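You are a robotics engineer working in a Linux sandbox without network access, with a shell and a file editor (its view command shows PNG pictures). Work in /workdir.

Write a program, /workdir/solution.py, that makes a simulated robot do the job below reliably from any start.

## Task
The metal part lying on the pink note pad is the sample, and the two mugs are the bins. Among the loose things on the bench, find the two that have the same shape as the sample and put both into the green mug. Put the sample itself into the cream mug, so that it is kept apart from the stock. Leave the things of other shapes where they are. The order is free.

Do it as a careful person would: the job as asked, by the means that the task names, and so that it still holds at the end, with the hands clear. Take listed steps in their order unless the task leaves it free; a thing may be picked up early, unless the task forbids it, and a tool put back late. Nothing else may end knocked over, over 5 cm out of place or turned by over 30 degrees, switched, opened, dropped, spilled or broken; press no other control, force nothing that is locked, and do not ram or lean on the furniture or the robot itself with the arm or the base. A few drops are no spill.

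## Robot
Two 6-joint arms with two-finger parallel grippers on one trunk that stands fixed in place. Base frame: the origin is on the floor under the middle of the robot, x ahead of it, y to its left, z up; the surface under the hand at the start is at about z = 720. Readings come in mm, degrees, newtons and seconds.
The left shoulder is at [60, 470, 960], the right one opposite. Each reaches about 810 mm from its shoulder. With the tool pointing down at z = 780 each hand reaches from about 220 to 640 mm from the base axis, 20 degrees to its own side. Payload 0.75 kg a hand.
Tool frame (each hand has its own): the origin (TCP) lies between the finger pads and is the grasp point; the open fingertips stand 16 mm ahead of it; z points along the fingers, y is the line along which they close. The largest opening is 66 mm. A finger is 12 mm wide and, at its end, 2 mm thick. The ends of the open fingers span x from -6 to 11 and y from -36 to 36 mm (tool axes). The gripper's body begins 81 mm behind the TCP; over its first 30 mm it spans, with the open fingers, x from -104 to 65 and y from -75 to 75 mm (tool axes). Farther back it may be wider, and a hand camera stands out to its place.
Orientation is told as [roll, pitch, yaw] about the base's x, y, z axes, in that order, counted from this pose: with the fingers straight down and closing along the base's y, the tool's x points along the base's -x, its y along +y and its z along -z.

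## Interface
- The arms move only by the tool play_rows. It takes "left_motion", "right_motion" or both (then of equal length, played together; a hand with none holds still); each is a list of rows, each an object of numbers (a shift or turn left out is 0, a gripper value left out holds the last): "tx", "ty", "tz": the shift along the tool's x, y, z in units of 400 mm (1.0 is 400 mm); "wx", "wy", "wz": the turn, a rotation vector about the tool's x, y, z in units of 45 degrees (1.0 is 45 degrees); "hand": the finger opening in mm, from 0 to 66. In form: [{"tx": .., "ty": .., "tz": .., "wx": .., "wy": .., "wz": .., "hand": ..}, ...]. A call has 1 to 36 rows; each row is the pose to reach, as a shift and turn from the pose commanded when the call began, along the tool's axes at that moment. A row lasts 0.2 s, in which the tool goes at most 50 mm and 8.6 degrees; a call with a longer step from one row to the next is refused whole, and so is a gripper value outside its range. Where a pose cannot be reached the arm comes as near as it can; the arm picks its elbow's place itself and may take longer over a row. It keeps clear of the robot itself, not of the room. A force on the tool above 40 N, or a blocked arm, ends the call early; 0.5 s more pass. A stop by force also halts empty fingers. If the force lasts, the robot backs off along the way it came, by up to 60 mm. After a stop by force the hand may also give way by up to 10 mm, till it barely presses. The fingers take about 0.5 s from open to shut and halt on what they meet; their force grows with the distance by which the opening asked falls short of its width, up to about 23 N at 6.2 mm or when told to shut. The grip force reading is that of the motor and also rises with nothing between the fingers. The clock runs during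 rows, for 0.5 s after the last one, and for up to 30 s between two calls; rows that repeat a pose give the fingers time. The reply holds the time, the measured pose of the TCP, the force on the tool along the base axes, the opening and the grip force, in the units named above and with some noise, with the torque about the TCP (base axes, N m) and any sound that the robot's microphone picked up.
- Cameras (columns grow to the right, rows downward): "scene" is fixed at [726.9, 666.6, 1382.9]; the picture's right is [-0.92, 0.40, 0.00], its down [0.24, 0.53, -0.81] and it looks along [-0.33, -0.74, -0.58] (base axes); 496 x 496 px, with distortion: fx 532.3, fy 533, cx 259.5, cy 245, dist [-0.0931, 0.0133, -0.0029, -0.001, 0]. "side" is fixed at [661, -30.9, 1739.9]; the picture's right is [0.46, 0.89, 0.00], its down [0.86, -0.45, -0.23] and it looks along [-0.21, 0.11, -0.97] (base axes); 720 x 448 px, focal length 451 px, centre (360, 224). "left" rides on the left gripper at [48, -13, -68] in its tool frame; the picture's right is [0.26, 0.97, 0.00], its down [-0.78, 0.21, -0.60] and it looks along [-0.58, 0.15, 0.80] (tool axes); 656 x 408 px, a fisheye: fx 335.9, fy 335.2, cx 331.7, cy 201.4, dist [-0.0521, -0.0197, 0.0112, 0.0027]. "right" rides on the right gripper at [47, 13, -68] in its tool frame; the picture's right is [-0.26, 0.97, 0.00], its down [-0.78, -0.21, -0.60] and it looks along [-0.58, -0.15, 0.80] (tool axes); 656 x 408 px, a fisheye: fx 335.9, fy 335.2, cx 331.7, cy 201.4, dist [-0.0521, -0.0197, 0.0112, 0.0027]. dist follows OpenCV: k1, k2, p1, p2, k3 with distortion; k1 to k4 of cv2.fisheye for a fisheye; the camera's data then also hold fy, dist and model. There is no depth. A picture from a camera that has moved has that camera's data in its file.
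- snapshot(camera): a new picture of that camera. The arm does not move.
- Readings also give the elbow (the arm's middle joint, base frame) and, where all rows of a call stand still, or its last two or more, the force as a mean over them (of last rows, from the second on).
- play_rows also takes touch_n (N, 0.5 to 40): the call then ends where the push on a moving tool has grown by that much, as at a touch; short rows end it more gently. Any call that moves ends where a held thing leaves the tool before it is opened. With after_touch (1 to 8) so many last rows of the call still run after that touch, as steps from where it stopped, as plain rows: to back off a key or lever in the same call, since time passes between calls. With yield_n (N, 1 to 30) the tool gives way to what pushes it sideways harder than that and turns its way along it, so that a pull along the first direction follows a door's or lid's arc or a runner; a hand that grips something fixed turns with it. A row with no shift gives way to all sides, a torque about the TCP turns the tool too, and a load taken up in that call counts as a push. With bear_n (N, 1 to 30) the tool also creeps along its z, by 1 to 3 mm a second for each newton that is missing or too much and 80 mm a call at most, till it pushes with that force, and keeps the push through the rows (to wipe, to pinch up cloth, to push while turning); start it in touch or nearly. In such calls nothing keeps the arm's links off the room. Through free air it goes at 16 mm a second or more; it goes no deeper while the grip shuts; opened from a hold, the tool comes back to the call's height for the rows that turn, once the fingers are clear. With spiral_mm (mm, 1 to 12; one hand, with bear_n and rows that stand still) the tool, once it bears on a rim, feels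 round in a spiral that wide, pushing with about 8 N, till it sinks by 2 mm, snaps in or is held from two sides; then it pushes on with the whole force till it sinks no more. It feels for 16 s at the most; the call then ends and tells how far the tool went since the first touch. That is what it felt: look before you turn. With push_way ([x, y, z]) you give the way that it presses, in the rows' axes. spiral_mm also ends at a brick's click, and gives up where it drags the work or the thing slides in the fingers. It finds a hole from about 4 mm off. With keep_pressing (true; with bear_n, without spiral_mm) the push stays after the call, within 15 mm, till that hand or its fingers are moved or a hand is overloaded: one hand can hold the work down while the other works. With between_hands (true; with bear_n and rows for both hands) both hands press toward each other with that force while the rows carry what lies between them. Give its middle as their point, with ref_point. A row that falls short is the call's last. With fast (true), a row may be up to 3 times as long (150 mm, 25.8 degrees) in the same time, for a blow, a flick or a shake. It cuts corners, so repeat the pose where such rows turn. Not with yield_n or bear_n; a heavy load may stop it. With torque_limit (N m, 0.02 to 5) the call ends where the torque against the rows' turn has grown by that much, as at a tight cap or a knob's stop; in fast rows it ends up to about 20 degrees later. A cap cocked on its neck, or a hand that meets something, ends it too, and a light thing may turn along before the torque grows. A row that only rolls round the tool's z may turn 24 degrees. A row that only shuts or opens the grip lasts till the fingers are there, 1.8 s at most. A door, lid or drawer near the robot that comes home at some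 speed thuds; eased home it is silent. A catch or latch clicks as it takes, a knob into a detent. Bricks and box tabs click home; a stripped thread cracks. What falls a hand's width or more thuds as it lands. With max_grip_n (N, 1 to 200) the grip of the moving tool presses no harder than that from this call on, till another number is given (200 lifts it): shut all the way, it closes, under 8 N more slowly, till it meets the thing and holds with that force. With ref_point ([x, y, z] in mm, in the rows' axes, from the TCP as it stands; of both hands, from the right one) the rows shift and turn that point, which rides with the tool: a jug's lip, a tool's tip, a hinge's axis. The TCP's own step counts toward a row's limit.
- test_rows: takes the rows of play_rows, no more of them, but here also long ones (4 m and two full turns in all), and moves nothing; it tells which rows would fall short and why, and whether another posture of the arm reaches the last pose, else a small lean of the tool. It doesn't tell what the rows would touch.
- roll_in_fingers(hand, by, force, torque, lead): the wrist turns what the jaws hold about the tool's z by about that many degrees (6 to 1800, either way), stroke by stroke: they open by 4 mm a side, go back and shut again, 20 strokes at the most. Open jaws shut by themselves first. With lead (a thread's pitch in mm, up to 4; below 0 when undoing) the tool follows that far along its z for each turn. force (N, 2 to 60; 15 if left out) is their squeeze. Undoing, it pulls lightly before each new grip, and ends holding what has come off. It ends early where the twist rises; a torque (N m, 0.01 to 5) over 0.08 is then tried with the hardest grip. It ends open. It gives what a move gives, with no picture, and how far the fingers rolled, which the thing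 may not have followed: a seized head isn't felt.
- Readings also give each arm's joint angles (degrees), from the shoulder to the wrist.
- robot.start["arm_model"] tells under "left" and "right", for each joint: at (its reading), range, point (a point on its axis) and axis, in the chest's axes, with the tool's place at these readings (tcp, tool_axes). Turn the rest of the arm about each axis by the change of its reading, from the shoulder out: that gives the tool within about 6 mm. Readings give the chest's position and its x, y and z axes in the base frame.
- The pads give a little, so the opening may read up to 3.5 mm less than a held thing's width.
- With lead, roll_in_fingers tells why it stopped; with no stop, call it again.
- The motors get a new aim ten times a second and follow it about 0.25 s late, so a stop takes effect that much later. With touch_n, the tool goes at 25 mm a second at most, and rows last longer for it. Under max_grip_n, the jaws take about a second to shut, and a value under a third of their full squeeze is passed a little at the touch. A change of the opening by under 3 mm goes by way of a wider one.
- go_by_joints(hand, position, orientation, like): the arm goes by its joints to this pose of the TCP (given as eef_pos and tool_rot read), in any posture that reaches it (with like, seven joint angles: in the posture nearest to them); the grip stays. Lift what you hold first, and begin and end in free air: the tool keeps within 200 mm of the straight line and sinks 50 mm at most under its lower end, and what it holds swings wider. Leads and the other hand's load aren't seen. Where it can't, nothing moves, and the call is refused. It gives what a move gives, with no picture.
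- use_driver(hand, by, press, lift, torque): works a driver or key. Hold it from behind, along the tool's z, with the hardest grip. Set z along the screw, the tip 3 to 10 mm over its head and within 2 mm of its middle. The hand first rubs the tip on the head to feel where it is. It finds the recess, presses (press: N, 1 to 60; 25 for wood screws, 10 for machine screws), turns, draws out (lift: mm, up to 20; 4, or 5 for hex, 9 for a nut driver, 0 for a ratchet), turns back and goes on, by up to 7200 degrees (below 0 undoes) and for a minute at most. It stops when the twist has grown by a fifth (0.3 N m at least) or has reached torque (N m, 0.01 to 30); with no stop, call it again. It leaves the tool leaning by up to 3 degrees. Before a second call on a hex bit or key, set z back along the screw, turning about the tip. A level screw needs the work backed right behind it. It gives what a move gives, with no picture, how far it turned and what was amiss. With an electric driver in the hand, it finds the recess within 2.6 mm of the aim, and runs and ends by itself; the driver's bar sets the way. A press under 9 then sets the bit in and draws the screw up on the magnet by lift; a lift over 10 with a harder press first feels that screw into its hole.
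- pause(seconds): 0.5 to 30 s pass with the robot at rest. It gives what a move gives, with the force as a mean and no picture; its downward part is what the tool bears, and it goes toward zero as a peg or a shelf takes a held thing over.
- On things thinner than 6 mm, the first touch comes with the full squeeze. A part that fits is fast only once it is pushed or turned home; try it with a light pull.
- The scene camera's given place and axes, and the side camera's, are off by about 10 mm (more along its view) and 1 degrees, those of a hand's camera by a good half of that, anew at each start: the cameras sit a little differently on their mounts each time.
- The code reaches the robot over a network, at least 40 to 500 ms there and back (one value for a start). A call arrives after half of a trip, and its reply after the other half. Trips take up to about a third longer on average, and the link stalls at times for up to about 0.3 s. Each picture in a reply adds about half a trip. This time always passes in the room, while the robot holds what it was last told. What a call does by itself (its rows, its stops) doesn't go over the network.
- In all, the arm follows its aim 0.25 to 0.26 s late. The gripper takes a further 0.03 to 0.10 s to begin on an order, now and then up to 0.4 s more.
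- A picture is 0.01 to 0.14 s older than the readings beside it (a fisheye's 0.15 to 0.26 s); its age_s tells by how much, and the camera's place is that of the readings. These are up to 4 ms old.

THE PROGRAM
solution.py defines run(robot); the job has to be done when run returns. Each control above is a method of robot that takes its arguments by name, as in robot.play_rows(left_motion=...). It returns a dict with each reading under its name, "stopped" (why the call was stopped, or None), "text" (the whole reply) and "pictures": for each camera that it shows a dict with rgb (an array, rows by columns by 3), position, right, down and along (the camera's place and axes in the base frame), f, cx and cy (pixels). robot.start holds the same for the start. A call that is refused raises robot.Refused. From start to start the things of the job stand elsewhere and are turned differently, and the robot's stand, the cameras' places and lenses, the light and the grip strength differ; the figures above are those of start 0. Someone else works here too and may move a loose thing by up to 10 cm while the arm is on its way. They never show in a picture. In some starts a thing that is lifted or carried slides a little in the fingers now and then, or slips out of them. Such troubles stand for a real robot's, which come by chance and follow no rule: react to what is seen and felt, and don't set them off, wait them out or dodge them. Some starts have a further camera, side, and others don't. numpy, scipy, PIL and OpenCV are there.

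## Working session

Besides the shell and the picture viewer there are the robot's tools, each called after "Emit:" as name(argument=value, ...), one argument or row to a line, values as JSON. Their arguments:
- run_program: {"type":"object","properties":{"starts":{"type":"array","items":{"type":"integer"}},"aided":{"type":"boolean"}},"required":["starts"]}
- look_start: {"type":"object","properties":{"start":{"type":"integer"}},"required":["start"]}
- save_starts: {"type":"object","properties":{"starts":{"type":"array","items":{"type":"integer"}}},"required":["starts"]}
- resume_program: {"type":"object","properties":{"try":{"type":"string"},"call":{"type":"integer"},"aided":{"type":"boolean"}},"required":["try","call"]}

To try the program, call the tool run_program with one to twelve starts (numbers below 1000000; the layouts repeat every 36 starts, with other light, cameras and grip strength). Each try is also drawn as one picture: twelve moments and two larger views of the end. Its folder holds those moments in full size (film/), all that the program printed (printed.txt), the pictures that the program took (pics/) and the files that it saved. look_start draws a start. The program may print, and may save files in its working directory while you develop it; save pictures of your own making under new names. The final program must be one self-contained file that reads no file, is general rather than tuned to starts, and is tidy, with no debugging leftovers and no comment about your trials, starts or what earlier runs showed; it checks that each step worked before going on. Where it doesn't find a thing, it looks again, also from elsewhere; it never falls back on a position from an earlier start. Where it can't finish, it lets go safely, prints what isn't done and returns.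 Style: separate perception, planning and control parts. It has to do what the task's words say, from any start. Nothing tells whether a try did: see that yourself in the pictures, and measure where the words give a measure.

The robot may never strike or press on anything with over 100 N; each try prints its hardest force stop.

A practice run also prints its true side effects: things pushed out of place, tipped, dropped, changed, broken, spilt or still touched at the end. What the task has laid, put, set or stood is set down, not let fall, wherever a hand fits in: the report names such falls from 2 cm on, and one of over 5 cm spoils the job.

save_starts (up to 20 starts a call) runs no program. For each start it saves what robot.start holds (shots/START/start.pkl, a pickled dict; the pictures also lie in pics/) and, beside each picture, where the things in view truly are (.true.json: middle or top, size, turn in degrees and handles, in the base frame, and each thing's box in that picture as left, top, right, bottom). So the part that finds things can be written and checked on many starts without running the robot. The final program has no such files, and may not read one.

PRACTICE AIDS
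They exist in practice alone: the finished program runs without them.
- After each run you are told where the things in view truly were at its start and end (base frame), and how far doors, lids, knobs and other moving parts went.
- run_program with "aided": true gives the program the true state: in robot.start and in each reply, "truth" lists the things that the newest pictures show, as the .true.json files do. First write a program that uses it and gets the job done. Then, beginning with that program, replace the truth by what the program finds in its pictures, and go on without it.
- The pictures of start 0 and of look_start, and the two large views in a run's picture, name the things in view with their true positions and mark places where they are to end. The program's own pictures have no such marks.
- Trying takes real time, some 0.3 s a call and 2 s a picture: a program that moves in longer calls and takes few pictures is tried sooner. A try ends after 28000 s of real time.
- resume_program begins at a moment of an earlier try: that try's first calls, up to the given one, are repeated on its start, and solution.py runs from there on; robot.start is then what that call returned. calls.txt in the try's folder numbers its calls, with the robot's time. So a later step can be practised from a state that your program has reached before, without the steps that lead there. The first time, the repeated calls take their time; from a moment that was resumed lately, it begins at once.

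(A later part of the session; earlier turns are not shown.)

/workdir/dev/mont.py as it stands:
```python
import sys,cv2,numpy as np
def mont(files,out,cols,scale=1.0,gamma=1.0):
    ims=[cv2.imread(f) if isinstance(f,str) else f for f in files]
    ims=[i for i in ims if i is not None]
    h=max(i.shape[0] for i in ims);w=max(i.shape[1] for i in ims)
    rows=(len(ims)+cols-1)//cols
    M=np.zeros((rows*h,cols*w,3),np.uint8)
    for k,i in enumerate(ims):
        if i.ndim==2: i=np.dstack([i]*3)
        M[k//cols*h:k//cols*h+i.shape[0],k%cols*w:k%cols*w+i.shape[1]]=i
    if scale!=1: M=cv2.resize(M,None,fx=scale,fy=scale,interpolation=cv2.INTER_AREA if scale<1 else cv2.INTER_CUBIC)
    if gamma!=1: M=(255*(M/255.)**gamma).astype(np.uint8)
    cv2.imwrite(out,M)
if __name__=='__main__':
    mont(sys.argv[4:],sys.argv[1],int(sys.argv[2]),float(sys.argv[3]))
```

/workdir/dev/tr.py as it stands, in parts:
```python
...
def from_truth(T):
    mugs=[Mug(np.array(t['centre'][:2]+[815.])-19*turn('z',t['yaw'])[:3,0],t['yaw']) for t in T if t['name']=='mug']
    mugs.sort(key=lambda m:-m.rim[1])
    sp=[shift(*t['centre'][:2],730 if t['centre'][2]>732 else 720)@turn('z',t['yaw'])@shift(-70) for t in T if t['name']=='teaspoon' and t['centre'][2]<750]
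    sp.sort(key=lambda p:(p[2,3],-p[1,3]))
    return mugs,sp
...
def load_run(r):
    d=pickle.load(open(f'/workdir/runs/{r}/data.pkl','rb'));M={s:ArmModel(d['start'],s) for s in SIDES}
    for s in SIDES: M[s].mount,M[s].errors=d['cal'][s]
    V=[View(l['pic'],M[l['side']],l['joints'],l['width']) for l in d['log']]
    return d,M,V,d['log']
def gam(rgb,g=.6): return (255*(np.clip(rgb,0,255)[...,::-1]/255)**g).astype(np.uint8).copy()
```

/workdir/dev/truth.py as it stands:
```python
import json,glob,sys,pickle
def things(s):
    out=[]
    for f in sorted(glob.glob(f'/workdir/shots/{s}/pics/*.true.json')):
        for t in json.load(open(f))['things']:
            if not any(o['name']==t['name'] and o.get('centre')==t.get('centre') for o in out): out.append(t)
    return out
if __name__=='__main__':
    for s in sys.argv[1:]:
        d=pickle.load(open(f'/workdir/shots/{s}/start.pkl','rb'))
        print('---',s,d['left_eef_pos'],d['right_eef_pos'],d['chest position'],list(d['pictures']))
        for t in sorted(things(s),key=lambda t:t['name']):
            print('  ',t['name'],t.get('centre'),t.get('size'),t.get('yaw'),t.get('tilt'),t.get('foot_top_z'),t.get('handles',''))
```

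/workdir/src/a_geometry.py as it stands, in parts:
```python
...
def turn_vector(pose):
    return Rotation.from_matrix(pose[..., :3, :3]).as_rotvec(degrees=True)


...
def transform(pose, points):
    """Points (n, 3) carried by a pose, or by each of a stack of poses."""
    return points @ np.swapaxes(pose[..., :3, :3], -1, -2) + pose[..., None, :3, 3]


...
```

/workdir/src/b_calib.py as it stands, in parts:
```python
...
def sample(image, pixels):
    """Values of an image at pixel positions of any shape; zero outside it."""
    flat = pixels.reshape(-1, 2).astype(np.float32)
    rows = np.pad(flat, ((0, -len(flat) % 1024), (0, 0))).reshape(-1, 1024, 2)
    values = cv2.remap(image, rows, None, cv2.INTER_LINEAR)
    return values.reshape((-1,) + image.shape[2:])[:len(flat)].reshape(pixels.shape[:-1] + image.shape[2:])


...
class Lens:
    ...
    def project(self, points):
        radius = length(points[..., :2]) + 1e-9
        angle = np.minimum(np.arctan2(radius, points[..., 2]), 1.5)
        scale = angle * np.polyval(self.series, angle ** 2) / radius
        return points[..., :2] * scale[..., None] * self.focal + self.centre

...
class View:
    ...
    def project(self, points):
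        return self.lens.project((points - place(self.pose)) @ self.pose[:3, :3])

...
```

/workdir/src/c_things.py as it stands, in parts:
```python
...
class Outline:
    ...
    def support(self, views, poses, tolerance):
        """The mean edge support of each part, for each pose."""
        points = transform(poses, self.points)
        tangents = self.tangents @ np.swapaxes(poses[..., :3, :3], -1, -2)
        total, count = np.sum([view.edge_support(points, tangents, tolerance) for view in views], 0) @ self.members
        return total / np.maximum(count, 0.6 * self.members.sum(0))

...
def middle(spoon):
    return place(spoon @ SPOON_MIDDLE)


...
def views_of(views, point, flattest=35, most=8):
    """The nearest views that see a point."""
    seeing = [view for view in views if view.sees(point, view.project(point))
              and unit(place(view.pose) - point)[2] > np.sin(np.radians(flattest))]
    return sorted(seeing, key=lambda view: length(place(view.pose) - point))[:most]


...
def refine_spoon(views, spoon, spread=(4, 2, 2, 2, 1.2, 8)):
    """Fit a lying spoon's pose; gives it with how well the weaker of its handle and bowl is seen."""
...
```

```bash
cd /workdir && cat src/d_plan.py
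```

```text
# ======================================================================================
# Planning
# ======================================================================================

FINGERTIP = shift(1.0, 0.0, 16.2)
# Spheres (x, y, z, radius) that cover a finger, the gripper's body and a spoon, each in its own frame.
FINGER_SPHERES = np.array([[3, 1.5, 12, 4], [1, 4, 0, 9], [0, 8, -15, 14], [-1, 13, -35, 21], [2, 19, -58, 26]], float)
BODY_SPHERES = np.array([[0, -45, -100, 32], [0, 45, -100, 32], [0, 0, -110, 38], [0, 0, -155, 38],
                         [0, 0, -200, 42], [-80, 0, -105, 34], [-45, 0, -118, 30], [48, 0, -84, 26]], float)
SPOON_SPHERES = np.array([[x, 0, 7, 6] for x in range(5, 100, 15)] + [[110, 0, 13, 13], [127, 0, 13, 13]], float)
GRASP_OPENING = 28.0


def hand_spheres(opening):
    finger = FINGER_SPHERES + [0, opening / 2, 0, 0]
    return np.vstack([finger, finger * [1, -1, 1, 1], BODY_SPHERES])


def carried(pose, spheres):
    return np.c_[transform(pose, spheres[:, :3]), spheres[:, 3]]


def arm_spheres(model, joints, margin=15):
    """Spheres round an arm's hand and forearm, in the base frame."""
    elbow, wrist, _ = model.frames(joints)
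    forearm = np.c_[np.linspace(place(elbow), place(wrist), 6)[:-1], np.full(5, 45)]
    return np.vstack([carried(model.true_pose(joints), hand_spheres(FULL_OPENING)), forearm]) + [0, 0, 0, margin]


class Room:
    """Distances from the things that a hand must not run into."""

    def __init__(self, mugs, spheres=()):
        self.mugs, self.spheres = list(mugs), spheres

    def gaps(self, centres, radii, entered=None):
        """Free space round each set of spheres; the entered mug counts as hollow."""
        beyond = np.maximum(np.maximum(PLATFORM[0] - centres, centres - PLATFORM[1]), 0)
        gap = length(beyond)
        for mug in self.mugs:
            offset = centres - mug.rim
            out, up = length(offset[..., :2]) - MUG_RADIUS, np.maximum(offset[..., 2], 0)
            gap = np.minimum(gap, np.hypot(abs(out + 2) - 2 if mug is entered else np.maximum(out, 0), up))
            handle = offset @ turn("z", mug.handle)[:3, :3] - [45, 0, -40]
            gap = np.minimum(gap, np.hypot(np.maximum(length(handle[..., ::2]) - 26, 0), handle[..., 1]) - 8)
        for *centre, radius in self.spheres:
            gap = np.minimum(gap, length(centres - centre) - radius)
        return (gap - radii).min(-1)

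    def hand_gap(self, tool, opening, entered=None):
        spheres = hand_spheres(opening)
        centres = transform(tool, spheres[:, :3])
        over_bench = (centres[..., 2] - spheres[:, 3])[..., -len(BODY_SPHERES):].min(-1) - BENCH_Z - 20
        return np.minimum(self.gaps(centres, spheres[:, 3], entered), over_bench)


def all_holds():
    """Ways to hold a spoon by its handle: tool poses in the spoon's frame, and their costs."""
    along, tilt, roll, flip = combinations([24, 34, 46, 60, 76], np.arange(-30, 26, 5), [0, -6, 6, -12, 12], [0, 180])
    tools = (shift(x=along) @ turn("x", roll) @ turn("y", -tilt) @ turn("x", 180) @ turn("z", flip)
             @ inverse(FINGERTIP))
    costs = (along - 24) / 8 + (roll / 4) ** 2 + flip / 60 + abs(tilt - 15) / 20
    return tools, costs


HOLDS, HOLD_COSTS = all_holds()


def shortfall(value, least, ample):
    """A cost that is nought from an ample value on and endless below the least."""
    return np.where(value >= least, 4 * np.clip((ample - value) / (ample - least), 0, 1) ** 2, np.inf)


def posture_cost(model, tools, bend=1):
    """How ill an arm suits these tool poses: near a limit, or with the wrist nearly straight."""
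    joints = model.joints_for(tools, bend)
    return shortfall(model.slack(joints), 3, 15) + shortfall(abs(joints[..., 4]), 12, 30)


def grasp_costs(model, room, tools, lift=45):
    """Costs of coming down on these tool poses from straight above."""
    costs = posture_cost(model, tools)
    able = np.isfinite(costs)
    raised = shift(z=lift) @ tools[able]
    gap = np.minimum(room.hand_gap(tools[able], GRASP_OPENING), room.hand_gap(raised, GRASP_OPENING))
    costs[able] += posture_cost(model, raised) + shortfall(gap, 6, 25)
    return costs


def plan_insertion(model, room, mug, held, hover=125):
    """The best tool pose that stands the held spoon in a mug: cost, pose and bend of the wrist."""
    heading, lean = combinations(np.arange(0, 360, 10), [0, 8, 15, 21, -8, -15, -21])
    middle = mug.rim - [0, 0, MUG_HEIGHT - MUG_FLOOR]
    spoons = (shift(*middle) @ turn("z", heading) @ shift(z=38 * np.cos(np.radians(lean)))
              @ turn("y", 90 - lean) @ shift(38 - SPOON_LENGTH, 0, -7))
    tools = spoons @ held
    raised = shift(z=hover) @ tools
    pitch = np.degrees(np.arccos(-tools[:, 2, 2]))
    common = shortfall(room.hand_gap(tools, GRASP_OPENING, mug), 5, 22) + (abs(lean) / 20) ** 2 + (pitch / 60) ** 2
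    costs = np.array([common + posture_cost(model, tools, bend) + posture_cost(model, raised, bend) + (bend < 0)
                      for bend in (1, -1)])
    way, best = np.unravel_index(costs.argmin(), costs.shape)
    return costs[way, best], tools[best], (1, -1)[way]


@dataclass(eq=False)
class Transfer:
    """One pick and place: into the mug, or on to a spot of the bench from which that is easier."""
    cost: float = np.inf
    side: str = ""
    hold: np.ndarray = None
    spot: np.ndarray = None


def plan_direct(models, room, spoon, mug):
    best = Transfer()
    for model in models:
        costs = HOLD_COSTS + grasp_costs(model, room, spoon @ HOLDS)
        for index in np.argsort(costs)[:80]:
            if costs[index] >= best.cost:
                break
            cost = costs[index] + plan_insertion(model, room, mug, HOLDS[index])[0]
            if cost < best.cost:
                best = Transfer(cost, model.side, HOLDS[index])
    return best


def plan_staging(models, room, spoon, mug, free_space):
    """The best way to lay a spoon on a bare spot from which one of the arms can take it to the mug."""
    x, y, heading = combinations(np.arange(280, 541, 20), np.arange(-300, 301, 20), np.arange(0, 360, 20))
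    spots = shift(x, y, BENCH_Z) @ turn("z", heading) @ shift(x=-SPOON_LENGTH / 2)
    centres = transform(spots, SPOON_SPHERES[:, :3])
    costs = (shortfall(free_space(centres).min(-1), 22, 45) + shortfall(room.gaps(centres, 0), 30, 60)
             + length(centres.mean(1) - place(spoon)) / 150)
    spots, costs = spots[np.isfinite(costs)], costs[np.isfinite(costs)]
    onward = np.full(len(spots), np.inf)
    for model, index in itertools.product(models, np.flatnonzero(HOLD_COSTS <= 0.5)):
        insertion = plan_insertion(model, room, mug, HOLDS[index])[0]
        if np.isfinite(insertion):
            onward = np.minimum(onward, insertion + HOLD_COSTS[index] + grasp_costs(model, room, spots @ HOLDS[index]))
    costs += onward
    order = np.argsort(costs)[:min(1200, np.isfinite(costs).sum())]
    spots, costs, best = spots[order], costs[order], Transfer()
    for model in models if len(spots) else ():
        picks = HOLD_COSTS + grasp_costs(model, room, spoon @ HOLDS)
        for index in np.argsort(picks)[:30]:
            if picks[index] + costs[0] >= best.cost:
                break
            totals = picks[index] + costs + grasp_costs(model, room, spots @ HOLDS[index])
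            if totals.min() < best.cost:
                best = Transfer(totals.min(), model.side, HOLDS[index], spots[totals.argmin()])
    return best


def plan_transfer(models, room, spoon, mug, free_space, detour=5.0):
    direct = plan_direct(models, room, spoon, mug)
    if direct.cost < detour + 2:
        return direct
    staged = plan_staging(models, room, spoon, mug, free_space)
    return staged if staged.cost + detour < direct.cost else direct


def route_gap(model, room, stops, spheres):
    """The least free space on the way through these postures, the very ends allowed for."""
    path = np.vstack([np.linspace(first, last, 25) for first, last in zip(stops, stops[1:])])
    centres = transform(model.true_pose(path), spheres[:, :3])
    gap = np.minimum(room.gaps(centres, spheres[:, 3]), (centres[..., 2] - spheres[:, 3]).min(-1) - BENCH_Z - 20)
    from_ends = np.minimum(length(centres - centres[0]).max(-1), length(centres - centres[-1]).max(-1))
    return (gap - np.minimum(from_ends / 6 + min(gap[0], gap[-1], 15) - 5, 25)).min()


def plan_route(model, room, start, goal, spheres):
    """Postures to pass from one to another: directly, or with the arm raised on the way."""
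    routes = [[goal]]
    for rise in (8, 16, 28):
        up = np.array([0, -rise, 0, 0, 0, 0])
        routes += [[start + share * (goal - start) + up, goal] for share in (0.5, 0.2, 0.8)]
        routes.append([start + up, goal + up, goal])
    return next((route for route in routes if route_gap(model, room, [start] + route, spheres) >= 0), None)


def aimed_tools(model, target, distance, bearing, elevation, spin):
    """Tool poses that have the target in the free part of the hand camera's picture."""
    gaze = shift(*place(model.mount)) @ turn("y", -21)
    return (shift(*target) @ turn("z", bearing) @ turn("y", 90 + elevation) @ turn("z", spin)
            @ shift(z=-distance) @ inverse(gaze))


def plan_look(model, room, target, preference, distances=(230, 290, 360), elevations=(45, 60, 75, 90)):
    """A posture from which a hand's camera sees the target; the preference prices each camera place."""
    distance, bearing, elevation, spin = combinations(distances, np.arange(0, 360, 20), elevations,
                                                      np.arange(0, 360, 30))
    tools = aimed_tools(model, target, distance, bearing, elevation, spin)
    costs = posture_cost(model, tools) + distance / 60
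    able = np.isfinite(costs)
    if not able.any():
        return None
    tools, joints = tools[able], model.joints_for(tools[able])
    costs = (costs[able] + shortfall(room.hand_gap(tools, FULL_OPENING), 30, 60)
             + shortfall(tools[:, 2, 3] - BENCH_Z, 130, 170) + preference(place(tools @ model.mount), joints))
    return joints[costs.argmin()] if np.isfinite(costs.min()) else None


# Where the left camera looks first (x, y, distance, bearing, elevation, spin); the right one mirrors it.
SURVEY = [(450, 380, 370, 80, 90, 30), (560, 130, 380, -35, 70, -90), (480, 220, 330, 110, 85, 65),
          (640, 80, 350, -45, 60, -25), (520, 20, 380, -70, 60, -90), (300, 60, 360, -10, 75, -20),
          (270, 290, 360, -160, 90, -45), (420, 60, 350, 170, 88, -25), (270, 100, 340, -170, 68, -20)]


def survey_postures(model):
    mirror = np.array([1, model.outward, 1, model.outward, 1, model.outward])
    return [model.joints_for(aimed_tools(model, (x, y, BENCH_Z), *aim)) for x, y, *aim in SURVEY * mirror]


def rest_posture(model):
    return model.joints_for(shift(330, model.shoulder[1], 1080) @ FINGERS_DOWN)
```

```bash
cd /workdir && cat src/e_control.py; cat dev/load.py dev/tr.py dev/spy.py
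```

```text
# ======================================================================================
# Control
# ======================================================================================

class Setback(Exception):
    """A step did not work out."""


class Arm:
    """Brings one soft, sticky arm to true poses, and takes its camera's pictures."""

    def __init__(self, robot, side):
        self.robot, self.side = robot, side
        self.model = ArmModel(robot.start, side)
        self.opening = FULL_OPENING
        self.command = None
        self.sense = np.zeros(6)
        self.learned = np.zeros((2, 6))
        self.take(robot.start)

    def take(self, reply):
        self.joints = self.model.exact_joints(reply)
        self.width = reply[self.side + "_gripper_width"]

    @property
    def pose(self):
        return self.model.true_pose(self.joints)

    def lag(self, joints):
        """How far the joints rest from their command, given the sense in which each last moved."""
        load = np.r_[0, self.model.levers(joints) / [500, 300, 90, 90], 0]
        sag = [0, 0.31, 0, 0, 0, 0] + load * [0, 0.85, 0.32, 0.6, 0.3, 0]
        friction = [0.14, 0.48, 0.36, 0.08, 0.2, 0.22] + load * [0, 0.48, 0, 0, 0, 0]
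        learned = (self.learned[0] * (1 - self.sense) + self.learned[1] * (1 + self.sense)) / 2
        return sag - friction * self.sense + learned

    def swing(self, joints):
        """Go to a posture through free air."""
        self.learned[:] = 0
        self.sense = np.clip(self.sense + (joints - self.joints) / 0.1, -1, 1)
        aim = joints - self.lag(joints)
        command = self.model.forward(aim)
        reply = self.robot.go_by_joints(hand=self.side, position=place(command).tolist(),
                                        orientation=reading_angles(command).tolist(),
                                        like=self.model.robot_joints(aim))
        self.finish(reply, command)

    def finish(self, reply, command):
        self.take(reply)
        self.command = None if reply["stopped"] else command
        if reply["stopped"]:
            raise Setback(f"the {self.side} arm stopped: {reply['stopped']}")

    def play(self, commands, openings=None):
        """Send commanded poses as rows, with more rows put in where a step is too long."""
        rows, last = [], self.command
        for command, opening in zip(commands, openings or [self.opening] * len(commands)):
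            step = inverse(last) @ command
            step = np.r_[place(step), turn_vector(step)]
            parts = int(max(length(step[:3]) / 45, length(step[3:]) / 7)) + 1
            for part in range(1, parts + 1):
                change = inverse(self.command) @ last @ nudge(step * part / parts)
                values = np.r_[place(change) / 400, turn_vector(change) / 45, opening]
                rows.append(dict(zip(("tx", "ty", "tz", "wx", "wy", "wz", "hand"), values.tolist())))
            last, self.opening = command, opening
        self.finish(self.robot.play_rows(**{self.side + "_motion": rows}), last)

    def glide(self, pose, step=18.0):
        """Go to a true pose along a straight line, so many mm in each row."""
        if self.command is None:
            self.swing(self.joints)
        start, last, commands = self.pose, self.joints, []
        change = inverse(start) @ pose
        change = np.r_[place(change), turn_vector(change)]
        count = min(int(max(length(change[:3]) / step, length(change[3:]) / 5)) + 1, 24)
        for share in np.arange(1, count + 1) / count:
            joints = self.model.joints_for(start @ nudge(change * share), 1 if self.joints[4] >= 0 else -1)
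            if self.model.slack(joints) < 0 or abs(joints - last).max() > 25:
                raise Setback(f"the {self.side} arm cannot follow the line")
            self.sense = np.clip(self.sense + (joints - last) / 0.1, -1, 1)
            aim, last = joints - self.lag(joints), joints
            commands.append(self.model.forward(aim))
        self.play(commands + commands[-1:])
        return joints

    def settle(self, pose, tolerance=2.0, step=18.0):
        """Glide to a pose, and make up for what the readings show to be missing."""
        for _ in range(4):
            wanted = self.glide(pose, step)
            self.learned[(self.sense > 0).astype(int), np.arange(6)] += np.clip(self.joints - wanted, -0.6, 0.6)
            if length(place(self.pose) - place(pose)) < tolerance:
                return

    def grip(self, *openings):
        if self.command is None:
            self.swing(self.joints)
        self.play([self.command] * len(openings), openings)

    def look(self):
        self.take(self.robot.pause(seconds=0.5))
        picture = self.robot.snapshot(camera=self.side)["pictures"][self.side]
        return View(picture, self.model, self.joints, self.width)


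import glob,sys,pickle,time
sys.path.insert(0,'/workdir/dev')
for _f in sorted(glob.glob('/workdir/src/*.py')): exec(compile(open(_f).read(),_f,'exec'))
from mont import mont
np.set_printoptions(precision=1,suppress=True,linewidth=220)
from load import *
def from_truth(T):
    mugs=[Mug(np.array(t['centre'][:2]+[815.])-19*turn('z',t['yaw'])[:3,0],t['yaw']) for t in T if t['name']=='mug']
    mugs.sort(key=lambda m:-m.rim[1])
    sp=[shift(*t['centre'][:2],730 if t['centre'][2]>732 else 720)@turn('z',t['yaw'])@shift(-70) for t in T if t['name']=='teaspoon' and t['centre'][2]<750]
    sp.sort(key=lambda p:(p[2,3],-p[1,3]))
    return mugs,sp
def free_truth(T,skip):
    T=[t for t in T if t.get('centre') and t['centre'][2]>700 and length(np.array(t['centre'][:2])-place(skip@shift(70))[:2])>5]
    def f(P):
        g=np.full(P.shape[:-1],100.)
        for t in T:
            s=np.array(t.get('size') or [60,60,10])[:2]/2;o=((P-t['centre'])@turn('z',t.get('yaw') or 0)[:3,:3])[...,:2]
            g=np.minimum(g,length(np.maximum(abs(o)-s,0)))
        return g
    return f
HP=np.array(combinations([24, 34, 46, 60, 76], np.arange(-30, 26, 5), [0, -6, 6, -12, 12], [0, 180])).T
def desc(t):
    if t.hold is None: return 'NONE'
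    return '%.1f %s %s'%(t.cost,t.side[0],HP[abs(HOLDS-t.hold).sum((1,2)).argmin()])+('' if t.spot is None else ' via %d %d %d'%(*place(t.spot@shift(70))[:2],turn_vector(t.spot)[2]))
def load_run(r):
    d=pickle.load(open(f'/workdir/runs/{r}/data.pkl','rb'));M={s:ArmModel(d['start'],s) for s in SIDES}
    for s in SIDES: M[s].mount,M[s].errors=d['cal'][s]
    V=[View(l['pic'],M[l['side']],l['joints'],l['width']) for l in d['log']]
    return d,M,V,d['log']
def gam(rgb,g=.6): return (255*(np.clip(rgb,0,255)[...,::-1]/255)**g).astype(np.uint8).copy()
from tr import *
class Spy:
    def __init__(s,r): s.r=r;s.start=r.start;s.Refused=r.Refused;s.truth=r.start.get('truth');s.log=open('spy.txt','w');s.n=0
    def __getattr__(s,n):
        def f(**k):
            o=getattr(s.r,n)(**k);s.n+=1
            if 'truth' in o: s.truth=o['truth']
            if n=='snapshot': s.pic=o['pictures'][k['camera']]
            else: s.last=o
            sd=k.get('hand',k.get('camera',list(k)[0])).split('_')[0]
            print(s.n,n,sd,o.get('time_s'),o['stopped'] or '',*[o.get(sd+x,'') for x in('_eef_pos','_force','_gripper_width')],*[(t['name'][0],*map(int,t['centre']),int(t['yaw']),t['tilt']) for t in o.get('truth',[]) if t['name'] in('mug','teaspoon')],file=s.log,flush=True)
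            return o
        return f
def hold(d,t,r=0,f=0): return shift(x=d)@turn('x',r)@turn('y',-t)@turn('x',180)@turn('z',f)@inverse(FINGERTIP)
```

```bash
cd /workdir && cat dev/aided1.py dev/show.py dev/t_det.py; cat solution.py
```

```text
import sys; sys.path.insert(0,'/workdir/dev')
from tr import *
class Spy:
    def __init__(s,r): s.r=r;s.start=r.start;s.Refused=r.Refused;s.truth=r.start.get('truth');s.log=open('spy.txt','w');s.n=0
    def __getattr__(s,n):
        def f(**k):
            o=getattr(s.r,n)(**k);s.n+=1
            if 'truth' in o: s.truth=o['truth']
            if n=='snapshot': s.pic=o['pictures'][k['camera']]
            print(s.n,n,k.get('hand',k.get('camera',list(k)[0])),o.get('time_s'),o['stopped'],[(t['name'][0],t['centre'],t['yaw'],t['tilt']) for t in o.get('truth',[]) if t['name'] in('mug','teaspoon')],file=s.log,flush=True)
            if o['stopped']: print(o['text'],file=s.log,flush=True)
            return o
        return f
def run(robot):
    robot=Spy(robot);A={s:Arm(robot,s) for s in SIDES};LOG=[]
    def say(*a): print(*a,file=robot.log,flush=True)
    def look(a,tag,**k):
        v=a.look();LOG.append(dict(tag=tag,side=a.side,pic=robot.pic,joints=a.joints,width=a.width,truth=robot.truth,poses={s:A[s].pose for s in SIDES},**k));say('LOOK',len(LOG)-1,tag);return v
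    def other(a): return A['left' if a.side=='right' else 'right']
    mugs=[]
    def room(a): o=other(a);return Room(mugs,arm_spheres(o.model,o.joints))
    def travel(a,q,held=None):
        sp=hand_spheres(a.opening)
        if held is not None: sp=np.vstack([sp,carried(inverse(held),SPOON_SPHERES)])
        r=plan_route(a.model,room(a),a.joints,q,sp)
        if r is None: raise Setback('no route')
        for s in r:a.swing(s)
        say('travel',len(r),place(a.pose)-place(a.model.true_pose(q)))
    V=[];A['right'].swing(rest_posture(A['right'].model))
    for a in A.values():
        v=[]
        for q in survey_postures(a.model): a.swing(q);v.append(look(a,'survey'))
        a.swing(rest_posture(a.model));a.model.mount,e=fit_mount(v);V+=v
    for v in V:v.locate()
    n,X=calibrate([a.model for a in A.values()],V,link_views(V));print(n,np.percentile(X[:,2],[5,10,25]))
    def alltruth(L):
        T=[]
        for l in L:
            for t in l['truth']:
                if t['name'] in('mug','teaspoon') and not any(o['name']==t['name'] and length(np.array(o['centre'])-t['centre'])<5 for o in T):T.append(t)
        return T
    TT=[]
    for l in LOG:
        for t in l['truth']:
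            if t.get('centre') and not any(o['name']==t['name'] and length(np.array(o['centre'])-t['centre'])<5 for o in TT):TT.append(t)
    mugs,sp=from_truth(TT);M=[a.model for a in A.values()]
    def update(k):
        ms,ss=from_truth(robot.truth)
        for m in ms:
            o=min(mugs,key=lambda o:length(o.rim-m.rim))
            if length(o.rim-m.rim)>3: print('mug moved',o.rim,m.rim,robot.n)
            o.rim,o.handle=m.rim,m.handle
        ss=[x for x in ss if all(length(place(x)-place(o))>8 for j,o in enumerate(sp) if j>k)]
        if ss:
            x=min(ss,key=lambda x:length(place(x)-place(sp[k])))
            if length(place(x)-place(sp[k]))>3: print('spoon moved',place(sp[k]),place(x),robot.n);sp[k]=x;return True
    def inhand(a,tag):
        T=[t for t in robot.truth if t['name']=='teaspoon' and length(t['centre']-place(a.pose))<90]
        print(tag,a.width,*[transform(inverse(a.pose),np.array([t['centre']]))[0] for t in T],end='; ')
    def deliver(k,mug):
        p=sp[k];t=plan_transfer(M,Room(mugs),p,mug,free_truth(TT,p));print('\n',desc(t),end=' ')
        if t.hold is None: return True
        a=A[t.side];o=other(a);G=p@t.hold;mid=place(p@shift(70));qh=a.model.joints_for(shift(z=45)@G)
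        if abs(o.joints-rest_posture(o.model)).max()>3: travel(o,rest_posture(o.model))
        travel(a,plan_look(a.model,room(a),mid,lambda c,q:abs(q-qh).max(-1)/60+4*(1-unit(c-mid)[:,2])));look(a,'near')
        if update(k): return
        travel(a,qh);look(a,'hover')
        if update(k): return
        a.opening=GRASP_OPENING;a.settle(shift(z=12)@G);look(a,'low')
        if update(k): a.glide(shift(z=45)@G);a.grip(66);return
        a.glide(shift(z=-6)@G,6);print('down',place(a.pose)-place(G),end=' ')
        a.grip(20,14,8,0,0);say('grip',a.width,place(a.pose)-place(G))
        a.glide(shift(z=45)@G);look(a,'lifted',held=t.hold);inhand(a,'lift')
        if a.width<2: raise Setback('empty')
        if t.spot is not None:
            S=t.spot@t.hold;travel(a,a.model.joints_for(shift(z=45)@S),t.hold);look(a,'carried',held=t.hold);inhand(a,'car')
            a.glide(shift(z=10)@S);a.glide(shift(z=-2)@S,6);a.grip(12,20,28,28);a.glide(shift(z=45)@S);a.grip(66);sp[k]=t.spot;return
        c,T,b=plan_insertion(a.model,Room(mugs),mug,t.hold)
        tgt=mug.rim+[0,0,50];qi=a.model.joints_for(shift(z=125)@T,b)
        r=Room(mugs,np.vstack([arm_spheres(a.model,q) for q in(qi,a.model.joints_for(T,b))]))
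        qo=plan_look(o.model,r,tgt,lambda c,q:8*(1-abs(unit(c-tgt)@T[:3,1])),(230,290,360,440),(15,25,35,50))
        travel(a,qi,t.hold);look(a,'over',held=t.hold)
        if a.width<2: raise Setback('empty')
        travel(o,qo);look(o,'watch',held=t.hold);inhand(a,'over');was=mug.rim;update(k)
        if length(was-mug.rim)>3:
            travel(o,rest_posture(o.model));c,T,b=plan_insertion(a.model,Room(mugs),mug,t.hold);travel(a,a.model.joints_for(shift(z=125)@T,b),t.hold)
        a.settle(shift(z=6)@T,3);look(o,'in',held=t.hold);inhand(a,'in');look(a,'inown',held=t.hold)
        a.grip(12,20,28,28,28)
        a.glide(shift(z=90)@T);a.grip(66);look(o,'released');travel(o,rest_posture(o.model))
        travel(a,plan_look(a.model,room(a),mug.rim,lambda c,q:8*(1-unit(c-mug.rim)[:,2])));look(a,'check')
        return True
    try:
      for k in range(3):
        for attempt in range(6):
            try:
                if deliver(k,mugs[k==2]):break
            except (Setback,robot.Refused) as e:
                print('SETBACK',robot.n,e)
                for a in A.values():
                    if a.opening<60:
                        look(a,'lost')
                        if a.pose[2,3]<800:a.glide(shift(z=40)@a.pose)
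                        a.grip(66)
                for a in A.values(): travel(a,rest_posture(a.model));look(a,'rest')
    finally:
        pickle.dump(dict(start=robot.start,log=LOG,cal={s:(A[s].model.mount,A[s].model.errors) for s in SIDES}),open('data.pkl','wb'))
from load import *
ims=[]
for a in sys.argv[3:]:
    r,sel=a.split(':');L=pickle.load(open(f'/workdir/runs/{r}/data.pkl','rb'))['log']
    for i in [i for i,l in enumerate(L) if l['tag'] in sel.split(',') or str(i) in sel.split(',')]:
        im=L[i]['pic']['rgb'][...,::-1];im=(255*(im/255)**.6).astype(np.uint8)
        if sys.argv[2].endswith('c'): im=im[:260,200:460]
        im=im.copy();cv2.putText(im,f"{r[9:]}:{i} {L[i]['tag']} {L[i]['width']}",(5,15),0,.5,(0,255,255),1);ims.append(im)
mont(ims,'/workdir/dev/m1.png',int(sys.argv[1]),float(sys.argv[2].rstrip('c')))
from tr import *
from truth import things
ims=[]
for r in sys.argv[1:]:
    d,M,V,L=load_run(r);V=V[:18];s=int(r.split('start')[1]);tm,ts=from_truth(things(s%36))
    t0=time.time();B=BenchMap(V);pad=B.find_pad();t1=time.time();S=find_spoons(V);t2=time.time();G=find_mugs(V);t3=time.time()
    print(r,'t %.1f %.1f %.1f'%(t1-t0,t2-t1,t3-t2),'pad',None if pad is None else pad-middle(ts[2]))
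    for p,l in S[:5]:
        t=min(ts,key=lambda t:length(middle(t)-middle(p)));e=middle(p)-middle(t)
        print('   spoon %.2f'%l,(100*SPOON.support(views_of(V,middle(p)),p,.8)).round(),*((e,turn_vector(inverse(t)@p)) if length(e)<20 else('FALSE',middle(p))))
    for g in G[:3]:
        t=min(tm,key=lambda t:length(t.rim-g.rim));print('   mug %.2f green %.2f'%(g.roundness,g.green),g.rim-t.rim,(g.handle-t.handle+180)%360-180)
    f=B.free_space([p for p,_ in S[:3]])(B.sheet.points);im=gam(np.exp(B.colour)*70-12);im[f<.1,2]=255;im[(f>22)&(f<25),1]=200;ims.append(im)
mont(ims,'m1.png',4,1.3)
import sys; sys.path.insert(0,'/workdir/dev')
from spy import *
def run(robot):
    robot=Spy(robot);A={s:Arm(robot,s) for s in SIDES};LOG=[]
    cal=pickle.load(open('/workdir/runs/005_start0/data.pkl','rb'))['cal']
    for s in SIDES: A[s].model.mount,A[s].model.errors=cal[s]
    def look(a,tag,**k):
        v=a.look();LOG.append(dict(tag=tag,side=a.side,pic=robot.pic,joints=a.joints,width=a.width,truth=robot.truth,poses={s:A[s].pose for s in SIDES},**k));return v
    a=A['left'];A['right'].swing(rest_posture(A['right'].model));m=a.model
    def sp(): return min([t for t in robot.truth if t['name']=='teaspoon'],key=lambda t:abs(t['centre'][1]-207))
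    try:
        for tg,ds,be,el in(((462,207,727),130,-90,25),((462,207,727),130,-90,40),((462,207,727),150,-90,90)):
            T=aimed_tools(m,tg,ds,be,el,0);q=m.joints_for(T);print(q,place(T),Room([]).hand_gap(T,66))
            if m.slack(q)>0:
                try: a.swing(m.joints_for(shift(z=60)@T));a.swing(q);look(a,'side');a.swing(m.joints_for(shift(z=60)@T))
                except Exception as e: print(e)
        for d,tl in[(24,10),(35,10),(45,10),(55,10),(65,10),(35,22),(45,22),(55,22),(35,-5),(45,-5),(55,-5)]:
            t=sp();p=shift(*t['centre'][:2],720)@turn('z',t['yaw'])@shift(-70);G=p@hold(d,tl);S=shift(452,207,720)@shift(-70)@hold(d,tl)
            if m.slack(m.joints_for(shift(z=45)@G))<0: continue
            a.swing(m.joints_for(shift(z=45)@G));a.opening=24;a.glide(shift(z=8)@G,10);print('\n',d,tl,place(a.pose)-place(G),end=' ');look(a,'low')
            a.glide(shift(z=-1.5)@G,3);print(place(a.pose)-place(G),robot.last['left_force'][2],end=' ')
            a.grip(16,0,0)
            def st(): t=sp();print(a.width,transform(inverse(a.pose@inverse(hold(d,tl))),np.array([t['centre']]))[0].round(),t['tilt'],end=' ')
            a.glide(shift(z=30)@G);st();look(a,'lifted')
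            for k in range(3): a.glide(shift(-30,0,45)@G,25);a.glide(shift(z=25)@S,25)
            robot.pause(seconds=15);st();look(a,'later')
            a.glide(shift(z=8)@S);a.glide(S,3);a.grip(14,24,24);a.glide(shift(z=45)@S)
    finally:
        pickle.dump(dict(start=robot.start,log=LOG,cal=cal),open('data.pkl','wb'))
```

```bash
cd /workdir/dev && python3 t_det.py 005_start0 006_start{1,2,3,4,5,34}; python3 show.py 5 0.6 006_start2:survey; cat truth.py mont.py t_fuse.py; ls ../runs ../runs/006_start2
```

```text
005_start0 t 0.9 5.6 2.0 pad [  6.9   1.2 -11. ]
   spoon 0.59 [84. 50. 55. -0. 12.] [ 7.8 -0.6  2. ] [-0.7 -0.4  0.7]
   spoon 0.53 [71. 51. 54. -1. 15.] [ 6.  -0.5  0.6] [-1.5 -0.6  0.3]
   spoon 0.46 [ 64.  41. -15.  -0.  11.] FALSE [403.  332.3 726.6]
   spoon 0.44 [75. 23.  2. 16. -1.] FALSE [151.3 174.  727.9]
   spoon 0.37 [71. 27. -4. -1. 12.] FALSE [370.8 146.6 726.5]
   mug 0.75 green 0.61 [ 6.8 -1.3 -0.3] 0.0
   mug 0.64 green -0.10 [ 8.4 -0.6  0. ] 3.0
   mug 0.22 green -0.10 [-382.7 -239.7    1.2] 105.0
006_start1 t 0.9 5.3 2.0 pad [ -0.2  -1.4 -11. ]
   spoon 0.61 [80. 64. 87. -2. 21.] [-0.7 -1.6 -0.6] [-2.8 -1.1 -0.4]
   spoon 0.51 [ 66.  46. -18.  -0.  10.] FALSE [394.8 331.2 725.9]
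   spoon 0.50 [74. 41. 48.  5.  9.] [ 0.8 -1.7 -2.1] [-3.1 -1.1 -0. ]
   spoon 0.47 [68. 43. -8. -1. 14.] FALSE [400.2 348.7 728. ]
   spoon 0.40 [ 78.  28. -22.  24.   6.] FALSE [ 140.6 -166.5  726.8]
   mug 0.73 green 0.64 [-0.6 -2.2 -1.5] 1.0
   mug 0.65 green -0.07 [ 1.  -2.8 -0.5] -113.0
   mug 0.23 green -0.03 [-379.6  211.6   -0. ] 106.0
006_start2 t 0.8 5.5 1.9 pad [  5.1   4.  -11. ]
   spoon 0.59 [81. 56. 86. -2. 16.] [2.5 1.9 1.7] [-2.6 -1.1 -0.2]
   spoon 0.45 [63. 44. -7.  3. 14.] FALSE [297.6 334.8 729.4]
   spoon 0.43 [ 60.  45. -26.   4.  17.] FALSE [739.5 444.  732.7]
   spoon 0.43 [42. 59.  3. -3. 14.] [5.4 2.3 1.8] [-0.8 -0.7  0.4]
   spoon 0.35 [47. 26. -5.  3.  2.] FALSE [721.4 -83.  724.4]
   mug 0.78 green 0.62 [2.2 3.5 2.6] 0.0
   mug 0.69 green -0.10 [6.  2.5 1.8] 3.0
   mug 0.34 green -0.10 [236.2 -16.3  -0.5] -141.0
006_start3 t 0.7 5.5 2.2 pad [  2.6   3.8 -11. ]
   spoon 0.55 [84. 48. 67. -1. 17.] [ 1.2  2.3 -1.1] [ 0.9 -0.8  0.9]
   spoon 0.48 [62. 47. 46.  0. 12.] [2.1 2.2 2.2] [ 1.7 -0.8  1.1]
   spoon 0.45 [ 58.  38. -21.  -1.   5.] FALSE [294.  285.3 726.2]
   spoon 0.44 [ 66.  40. -18.   2.  16.] FALSE [299.2 302.  726.6]
   spoon 0.37 [61. 31. -7.  6. 12.] FALSE [745.3 394.3 725. ]
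   mug 0.77 green 0.54 [ 0.2  6.5 -0. ] -2.0
   mug 0.64 green -0.06 [1.8 4.6 3.8] 1.0
   mug 0.24 green -0.12 [258.2 -71.    0.2] -116.0
006_start4 t 0.8 5.6 1.8 pad [ -3.3  -4.5 -11. ]
   spoon 0.55 [82. 46. 50. -3. 12.] [-0.7 -5.2 -2.2] [-1.5 -0.7 -0.1]
   spoon 0.51 [84. 49. 53. 25. 19.] [ 2.  -2.4 -1.3] [-1.6 -0.2 -1.1]
   spoon 0.47 [60. 42. -2. -1.  7.] FALSE [452.9 295.  725.7]
   spoon 0.40 [53. 48. -6.  1. 22.] FALSE [449.3 277.9 725.2]
   spoon 0.38 [52. 30. 58. -1.  3.] [ 3.  -5.4 -7.7] [-11.5  -1.3   4.6]
   mug 0.74 green 0.62 [ 1.5 -7.7 -3.7] 1.0
   mug 0.68 green -0.03 [-5.3 -7.9 -0.4] -2.0
   mug 0.18 green 0.02 [-482.6 -177.1   -0.5] -20.0
006_start5 t 0.8 5.1 1.7 pad [ -2.7  -3.6 -11. ]
   spoon 0.48 [69. 40. 54. -0.  9.] [-2.6 -3.3  0.2] [ 1.6 -0.8  0.5]
   spoon 0.45 [77. 31. 21. -1.  7.] [ 0.4 -3.3  1.3] [-0.9 -0.3 -0.3]
   spoon 0.38 [ 34.  56. -16.  27.   3.] FALSE [ 297.1 -212.7  722. ]
   spoon 0.36 [41. 37. -4. -2.  6.] FALSE [348.2 298.5 728.8]
   spoon 0.36 [ 44.  35. -13.   2.   7.] FALSE [343.  280.7 727.7]
   mug 0.74 green 0.64 [-1.1 -2.   0.9] -155.0
   mug 0.61 green -0.07 [-2.6 -5.2  2.4] 1.0
   mug 0.22 green -0.11 [179.8 -16.6  -3.1] -23.0
006_start34 t 0.9 5.4 1.6 pad [  3.8   3.6 -11. ]
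   spoon 0.55 [63. 55. 76. -5.  7.] [-0.5  2.4  1.1] [-6.3 -0.9  0.6]
   spoon 0.44 [64. 40. -2. -1. 13.] FALSE [298.6 301.  729.7]
   spoon 0.42 [56. 41. -3. -3. 11.] FALSE [299.5 285.  726.5]
   spoon 0.38 [ 59.  33. -61.   1.  12.] FALSE [732.8 393.9 728.6]
   spoon 0.33 [ 57.  30.  17. -13.  16.] FALSE [725.3 415.2 727.3]
   mug 0.73 green -0.08 [ 1.4  4.5 -1.3] -1.0
   mug 0.67 green 0.40 [2.6 2.7 0.1] 0.0
   mug 0.22 green -0.15 [188.5 -92.5  -1.5] -127.0
import json,glob,sys,pickle
def things(s):
    out=[]
    for f in sorted(glob.glob(f'/workdir/shots/{s}/pics/*.true.json')):
        for t in json.load(open(f))['things']:
            if not any(o['name']==t['name'] and o.get('centre')==t.get('centre') for o in out): out.append(t)
    return out
if __name__=='__main__':
    for s in sys.argv[1:]:
        d=pickle.load(open(f'/workdir/shots/{s}/start.pkl','rb'))
        print('---',s,d['left_eef_pos'],d['right_eef_pos'],d['chest position'],list(d['pictures']))
        for t in sorted(things(s),key=lambda t:t['name']):
            print('  ',t['name'],t.get('centre'),t.get('size'),t.get('yaw'),t.get('tilt'),t.get('foot_top_z'),t.get('handles',''))
import sys,cv2,numpy as np
def mont(files,out,cols,scale=1.0,gamma=1.0):
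    ims=[cv2.imread(f) if isinstance(f,str) else f for f in files]
    ims=[i for i in ims if i is not None]
    h=max(i.shape[0] for i in ims);w=max(i.shape[1] for i in ims)
    rows=(len(ims)+cols-1)//cols
    M=np.zeros((rows*h,cols*w,3),np.uint8)
    for k,i in enumerate(ims):
        if i.ndim==2: i=np.dstack([i]*3)
        M[k//cols*h:k//cols*h+i.shape[0],k%cols*w:k%cols*w+i.shape[1]]=i
    if scale!=1: M=cv2.resize(M,None,fx=scale,fy=scale,interpolation=cv2.INTER_AREA if scale<1 else cv2.INTER_CUBIC)
    if gamma!=1: M=(255*(M/255.)**gamma).astype(np.uint8)
    cv2.imwrite(out,M)
if __name__=='__main__':
    mont(sys.argv[4:],sys.argv[1],int(sys.argv[2]),float(sys.argv[3]))
from tr import *
ims=[]
for r in sys.argv[1:]:
    d,M,V,L=load_run(r);sh=Sheet((120,-380),(760,420),1,726);S=[]
    for v in V[:18]:
        u,ok=sh.lay(v,40);I=np.log(sample(v.rgb.astype(np.float32),u)+8);I[~ok]=np.nan;S.append(I)
    S=np.array(S)
    import warnings;warnings.simplefilter('ignore')
    for it in range(3):
        m=np.nanmedian(S[:,::8,::8],0);S-=np.nan_to_num(np.nanmedian(S[:,::8,::8]-m,(1,2)))[:,None,None]
    im=gam(np.nan_to_num(np.exp(np.nanmedian(S,0))-8))
    T={(t['name'],*t['centre']):t for l in L[:18] for t in l['truth'] or [] if t.get('size') and 'plug' not in t['name']}
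    for t in T.values():
        c=transform(shift(*t['centre'])@turn('z',t['yaw']),np.array([[1,1,0],[1,-1,0],[-1,-1,0],[-1,1,0]])*np.array(t['size'])/2)
        cv2.polylines(im,[sh.cells(c).round().astype(np.int32)],True,(0,255,0),1)
    ims.append(im)
mont(ims,'m1.png',3)
../runs:
003_start0
004_start0
004_start15
004_start16
005_start0
006_start1
006_start2
006_start3
006_start34
006_start4
006_start5
007_start0

../runs/006_start2:
calls.txt
data.pkl
film
film.png
pics
printed.txt
solution.py
spy.txt
```

View /workdir/dev/m1.png

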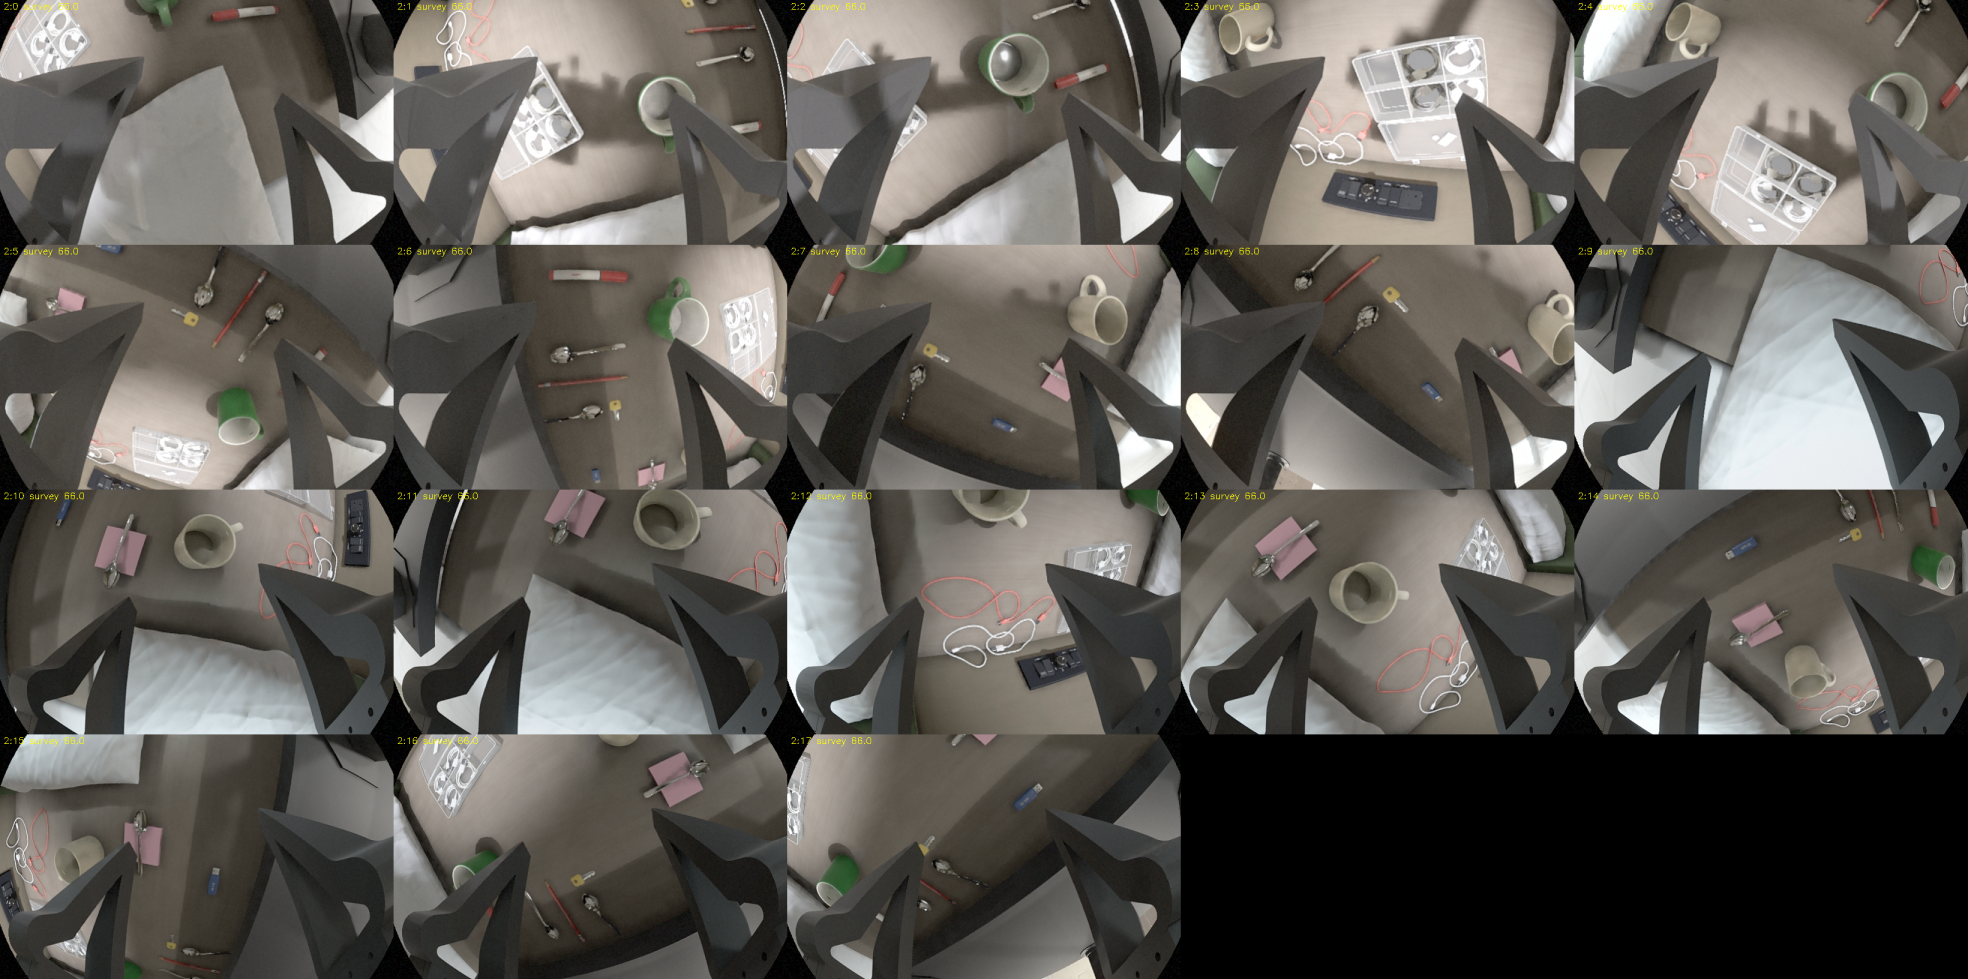

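```bash
cd /workdir/dev && cat > t_crop.py <<'E'
from tr import *
from truth import things
def crop(v,p,s=2.):
    x,y=np.meshgrid(np.arange(-15,155,1/s),np.arange(-28,28,1/s));P=transform(p,np.stack([x,y,np.interp(x,[0,22,84,140],[2,2,12,7])],-1).reshape(-1,3)).reshape(x.shape+(3,))
    return gam(sample(v.rgb,v.project(P)))
if __name__=='__main__':
  ims=[]
  for r in sys.argv[1:]:
    d,M,V,L=load_run(r);V=V[:18];s=int(r.split('start')[1]);tm,ts=from_truth(things(s%36))
    for t in ts:
        near=views_of(V,middle(t));p,l=refine_spoon(near,t,(5,5,2,1,1,4));print(r,len(near),'%.2f'%l,middle(p)-middle(t),turn_vector(inverse(t)@p),(100*SPOON.support(near,p,.8)).round())
        c=[crop(v,p) for v in near[:5]];ims+=c+[c[0]*0]*(5-len(c))
  mont(ims,'m1.png',5,1)
E
python3 t_crop.py 006_start{1,2,5,34}
```

```text
006_start1 6 0.61 [-0.6 -1.8 -0.6] [-2.5 -0.8 -0.4] [80. 64. 87. -2. 21.]
006_start1 8 0.50 [ 0.7 -1.8 -2.2] [-3.7 -1.2 -0. ] [75. 41. 48.  5.  9.]
006_start1 8 0.44 [-1.  -2.2 -1.4] [ 1.  -1.7  0.8] [57. 41. 68. -3.  8.]
006_start2 8 0.59 [2.5 1.9 1.9] [-2.3 -1.2  0.1] [81. 56. 87. -2. 16.]
006_start2 7 0.44 [5.2 2.8 1.9] [ 0.4 -0.6 -0.6] [ 45.  59.  14. -10.  15.]
006_start2 8 0.54 [5.1 2.1 0.9] [-1.3 -0.3  0.8] [65. 50. 42. -5.  5.]
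006_start5 8 0.45 [ 0.4 -3.3  1.3] [-0.7 -0.4 -0.3] [77. 31. 21. -1.  7.]
006_start5 7 0.48 [-2.5 -3.2  0.2] [ 0.7 -0.6  0.3] [69. 39. 55. -0.  9.]
006_start5 8 0.41 [-3.4 -4.3  0.4] [ 4.6 -0.9  0.3] [55. 36. 59. -2.  6.]
006_start34 7 0.55 [-0.5  2.2  0.9] [-4.7 -1.   0.3] [63. 53. 72. -5.  7.]
006_start34 6 0.35 [ 3.1  2.5 -0.5] [ 3.8 -0.5 -0.3] [28. 54. 15. -4.  7.]
006_start34 7 0.44 [3.9 2.4 0.4] [-0.9 -0.4  0.5] [53. 38. 28. -3.  1.]
```

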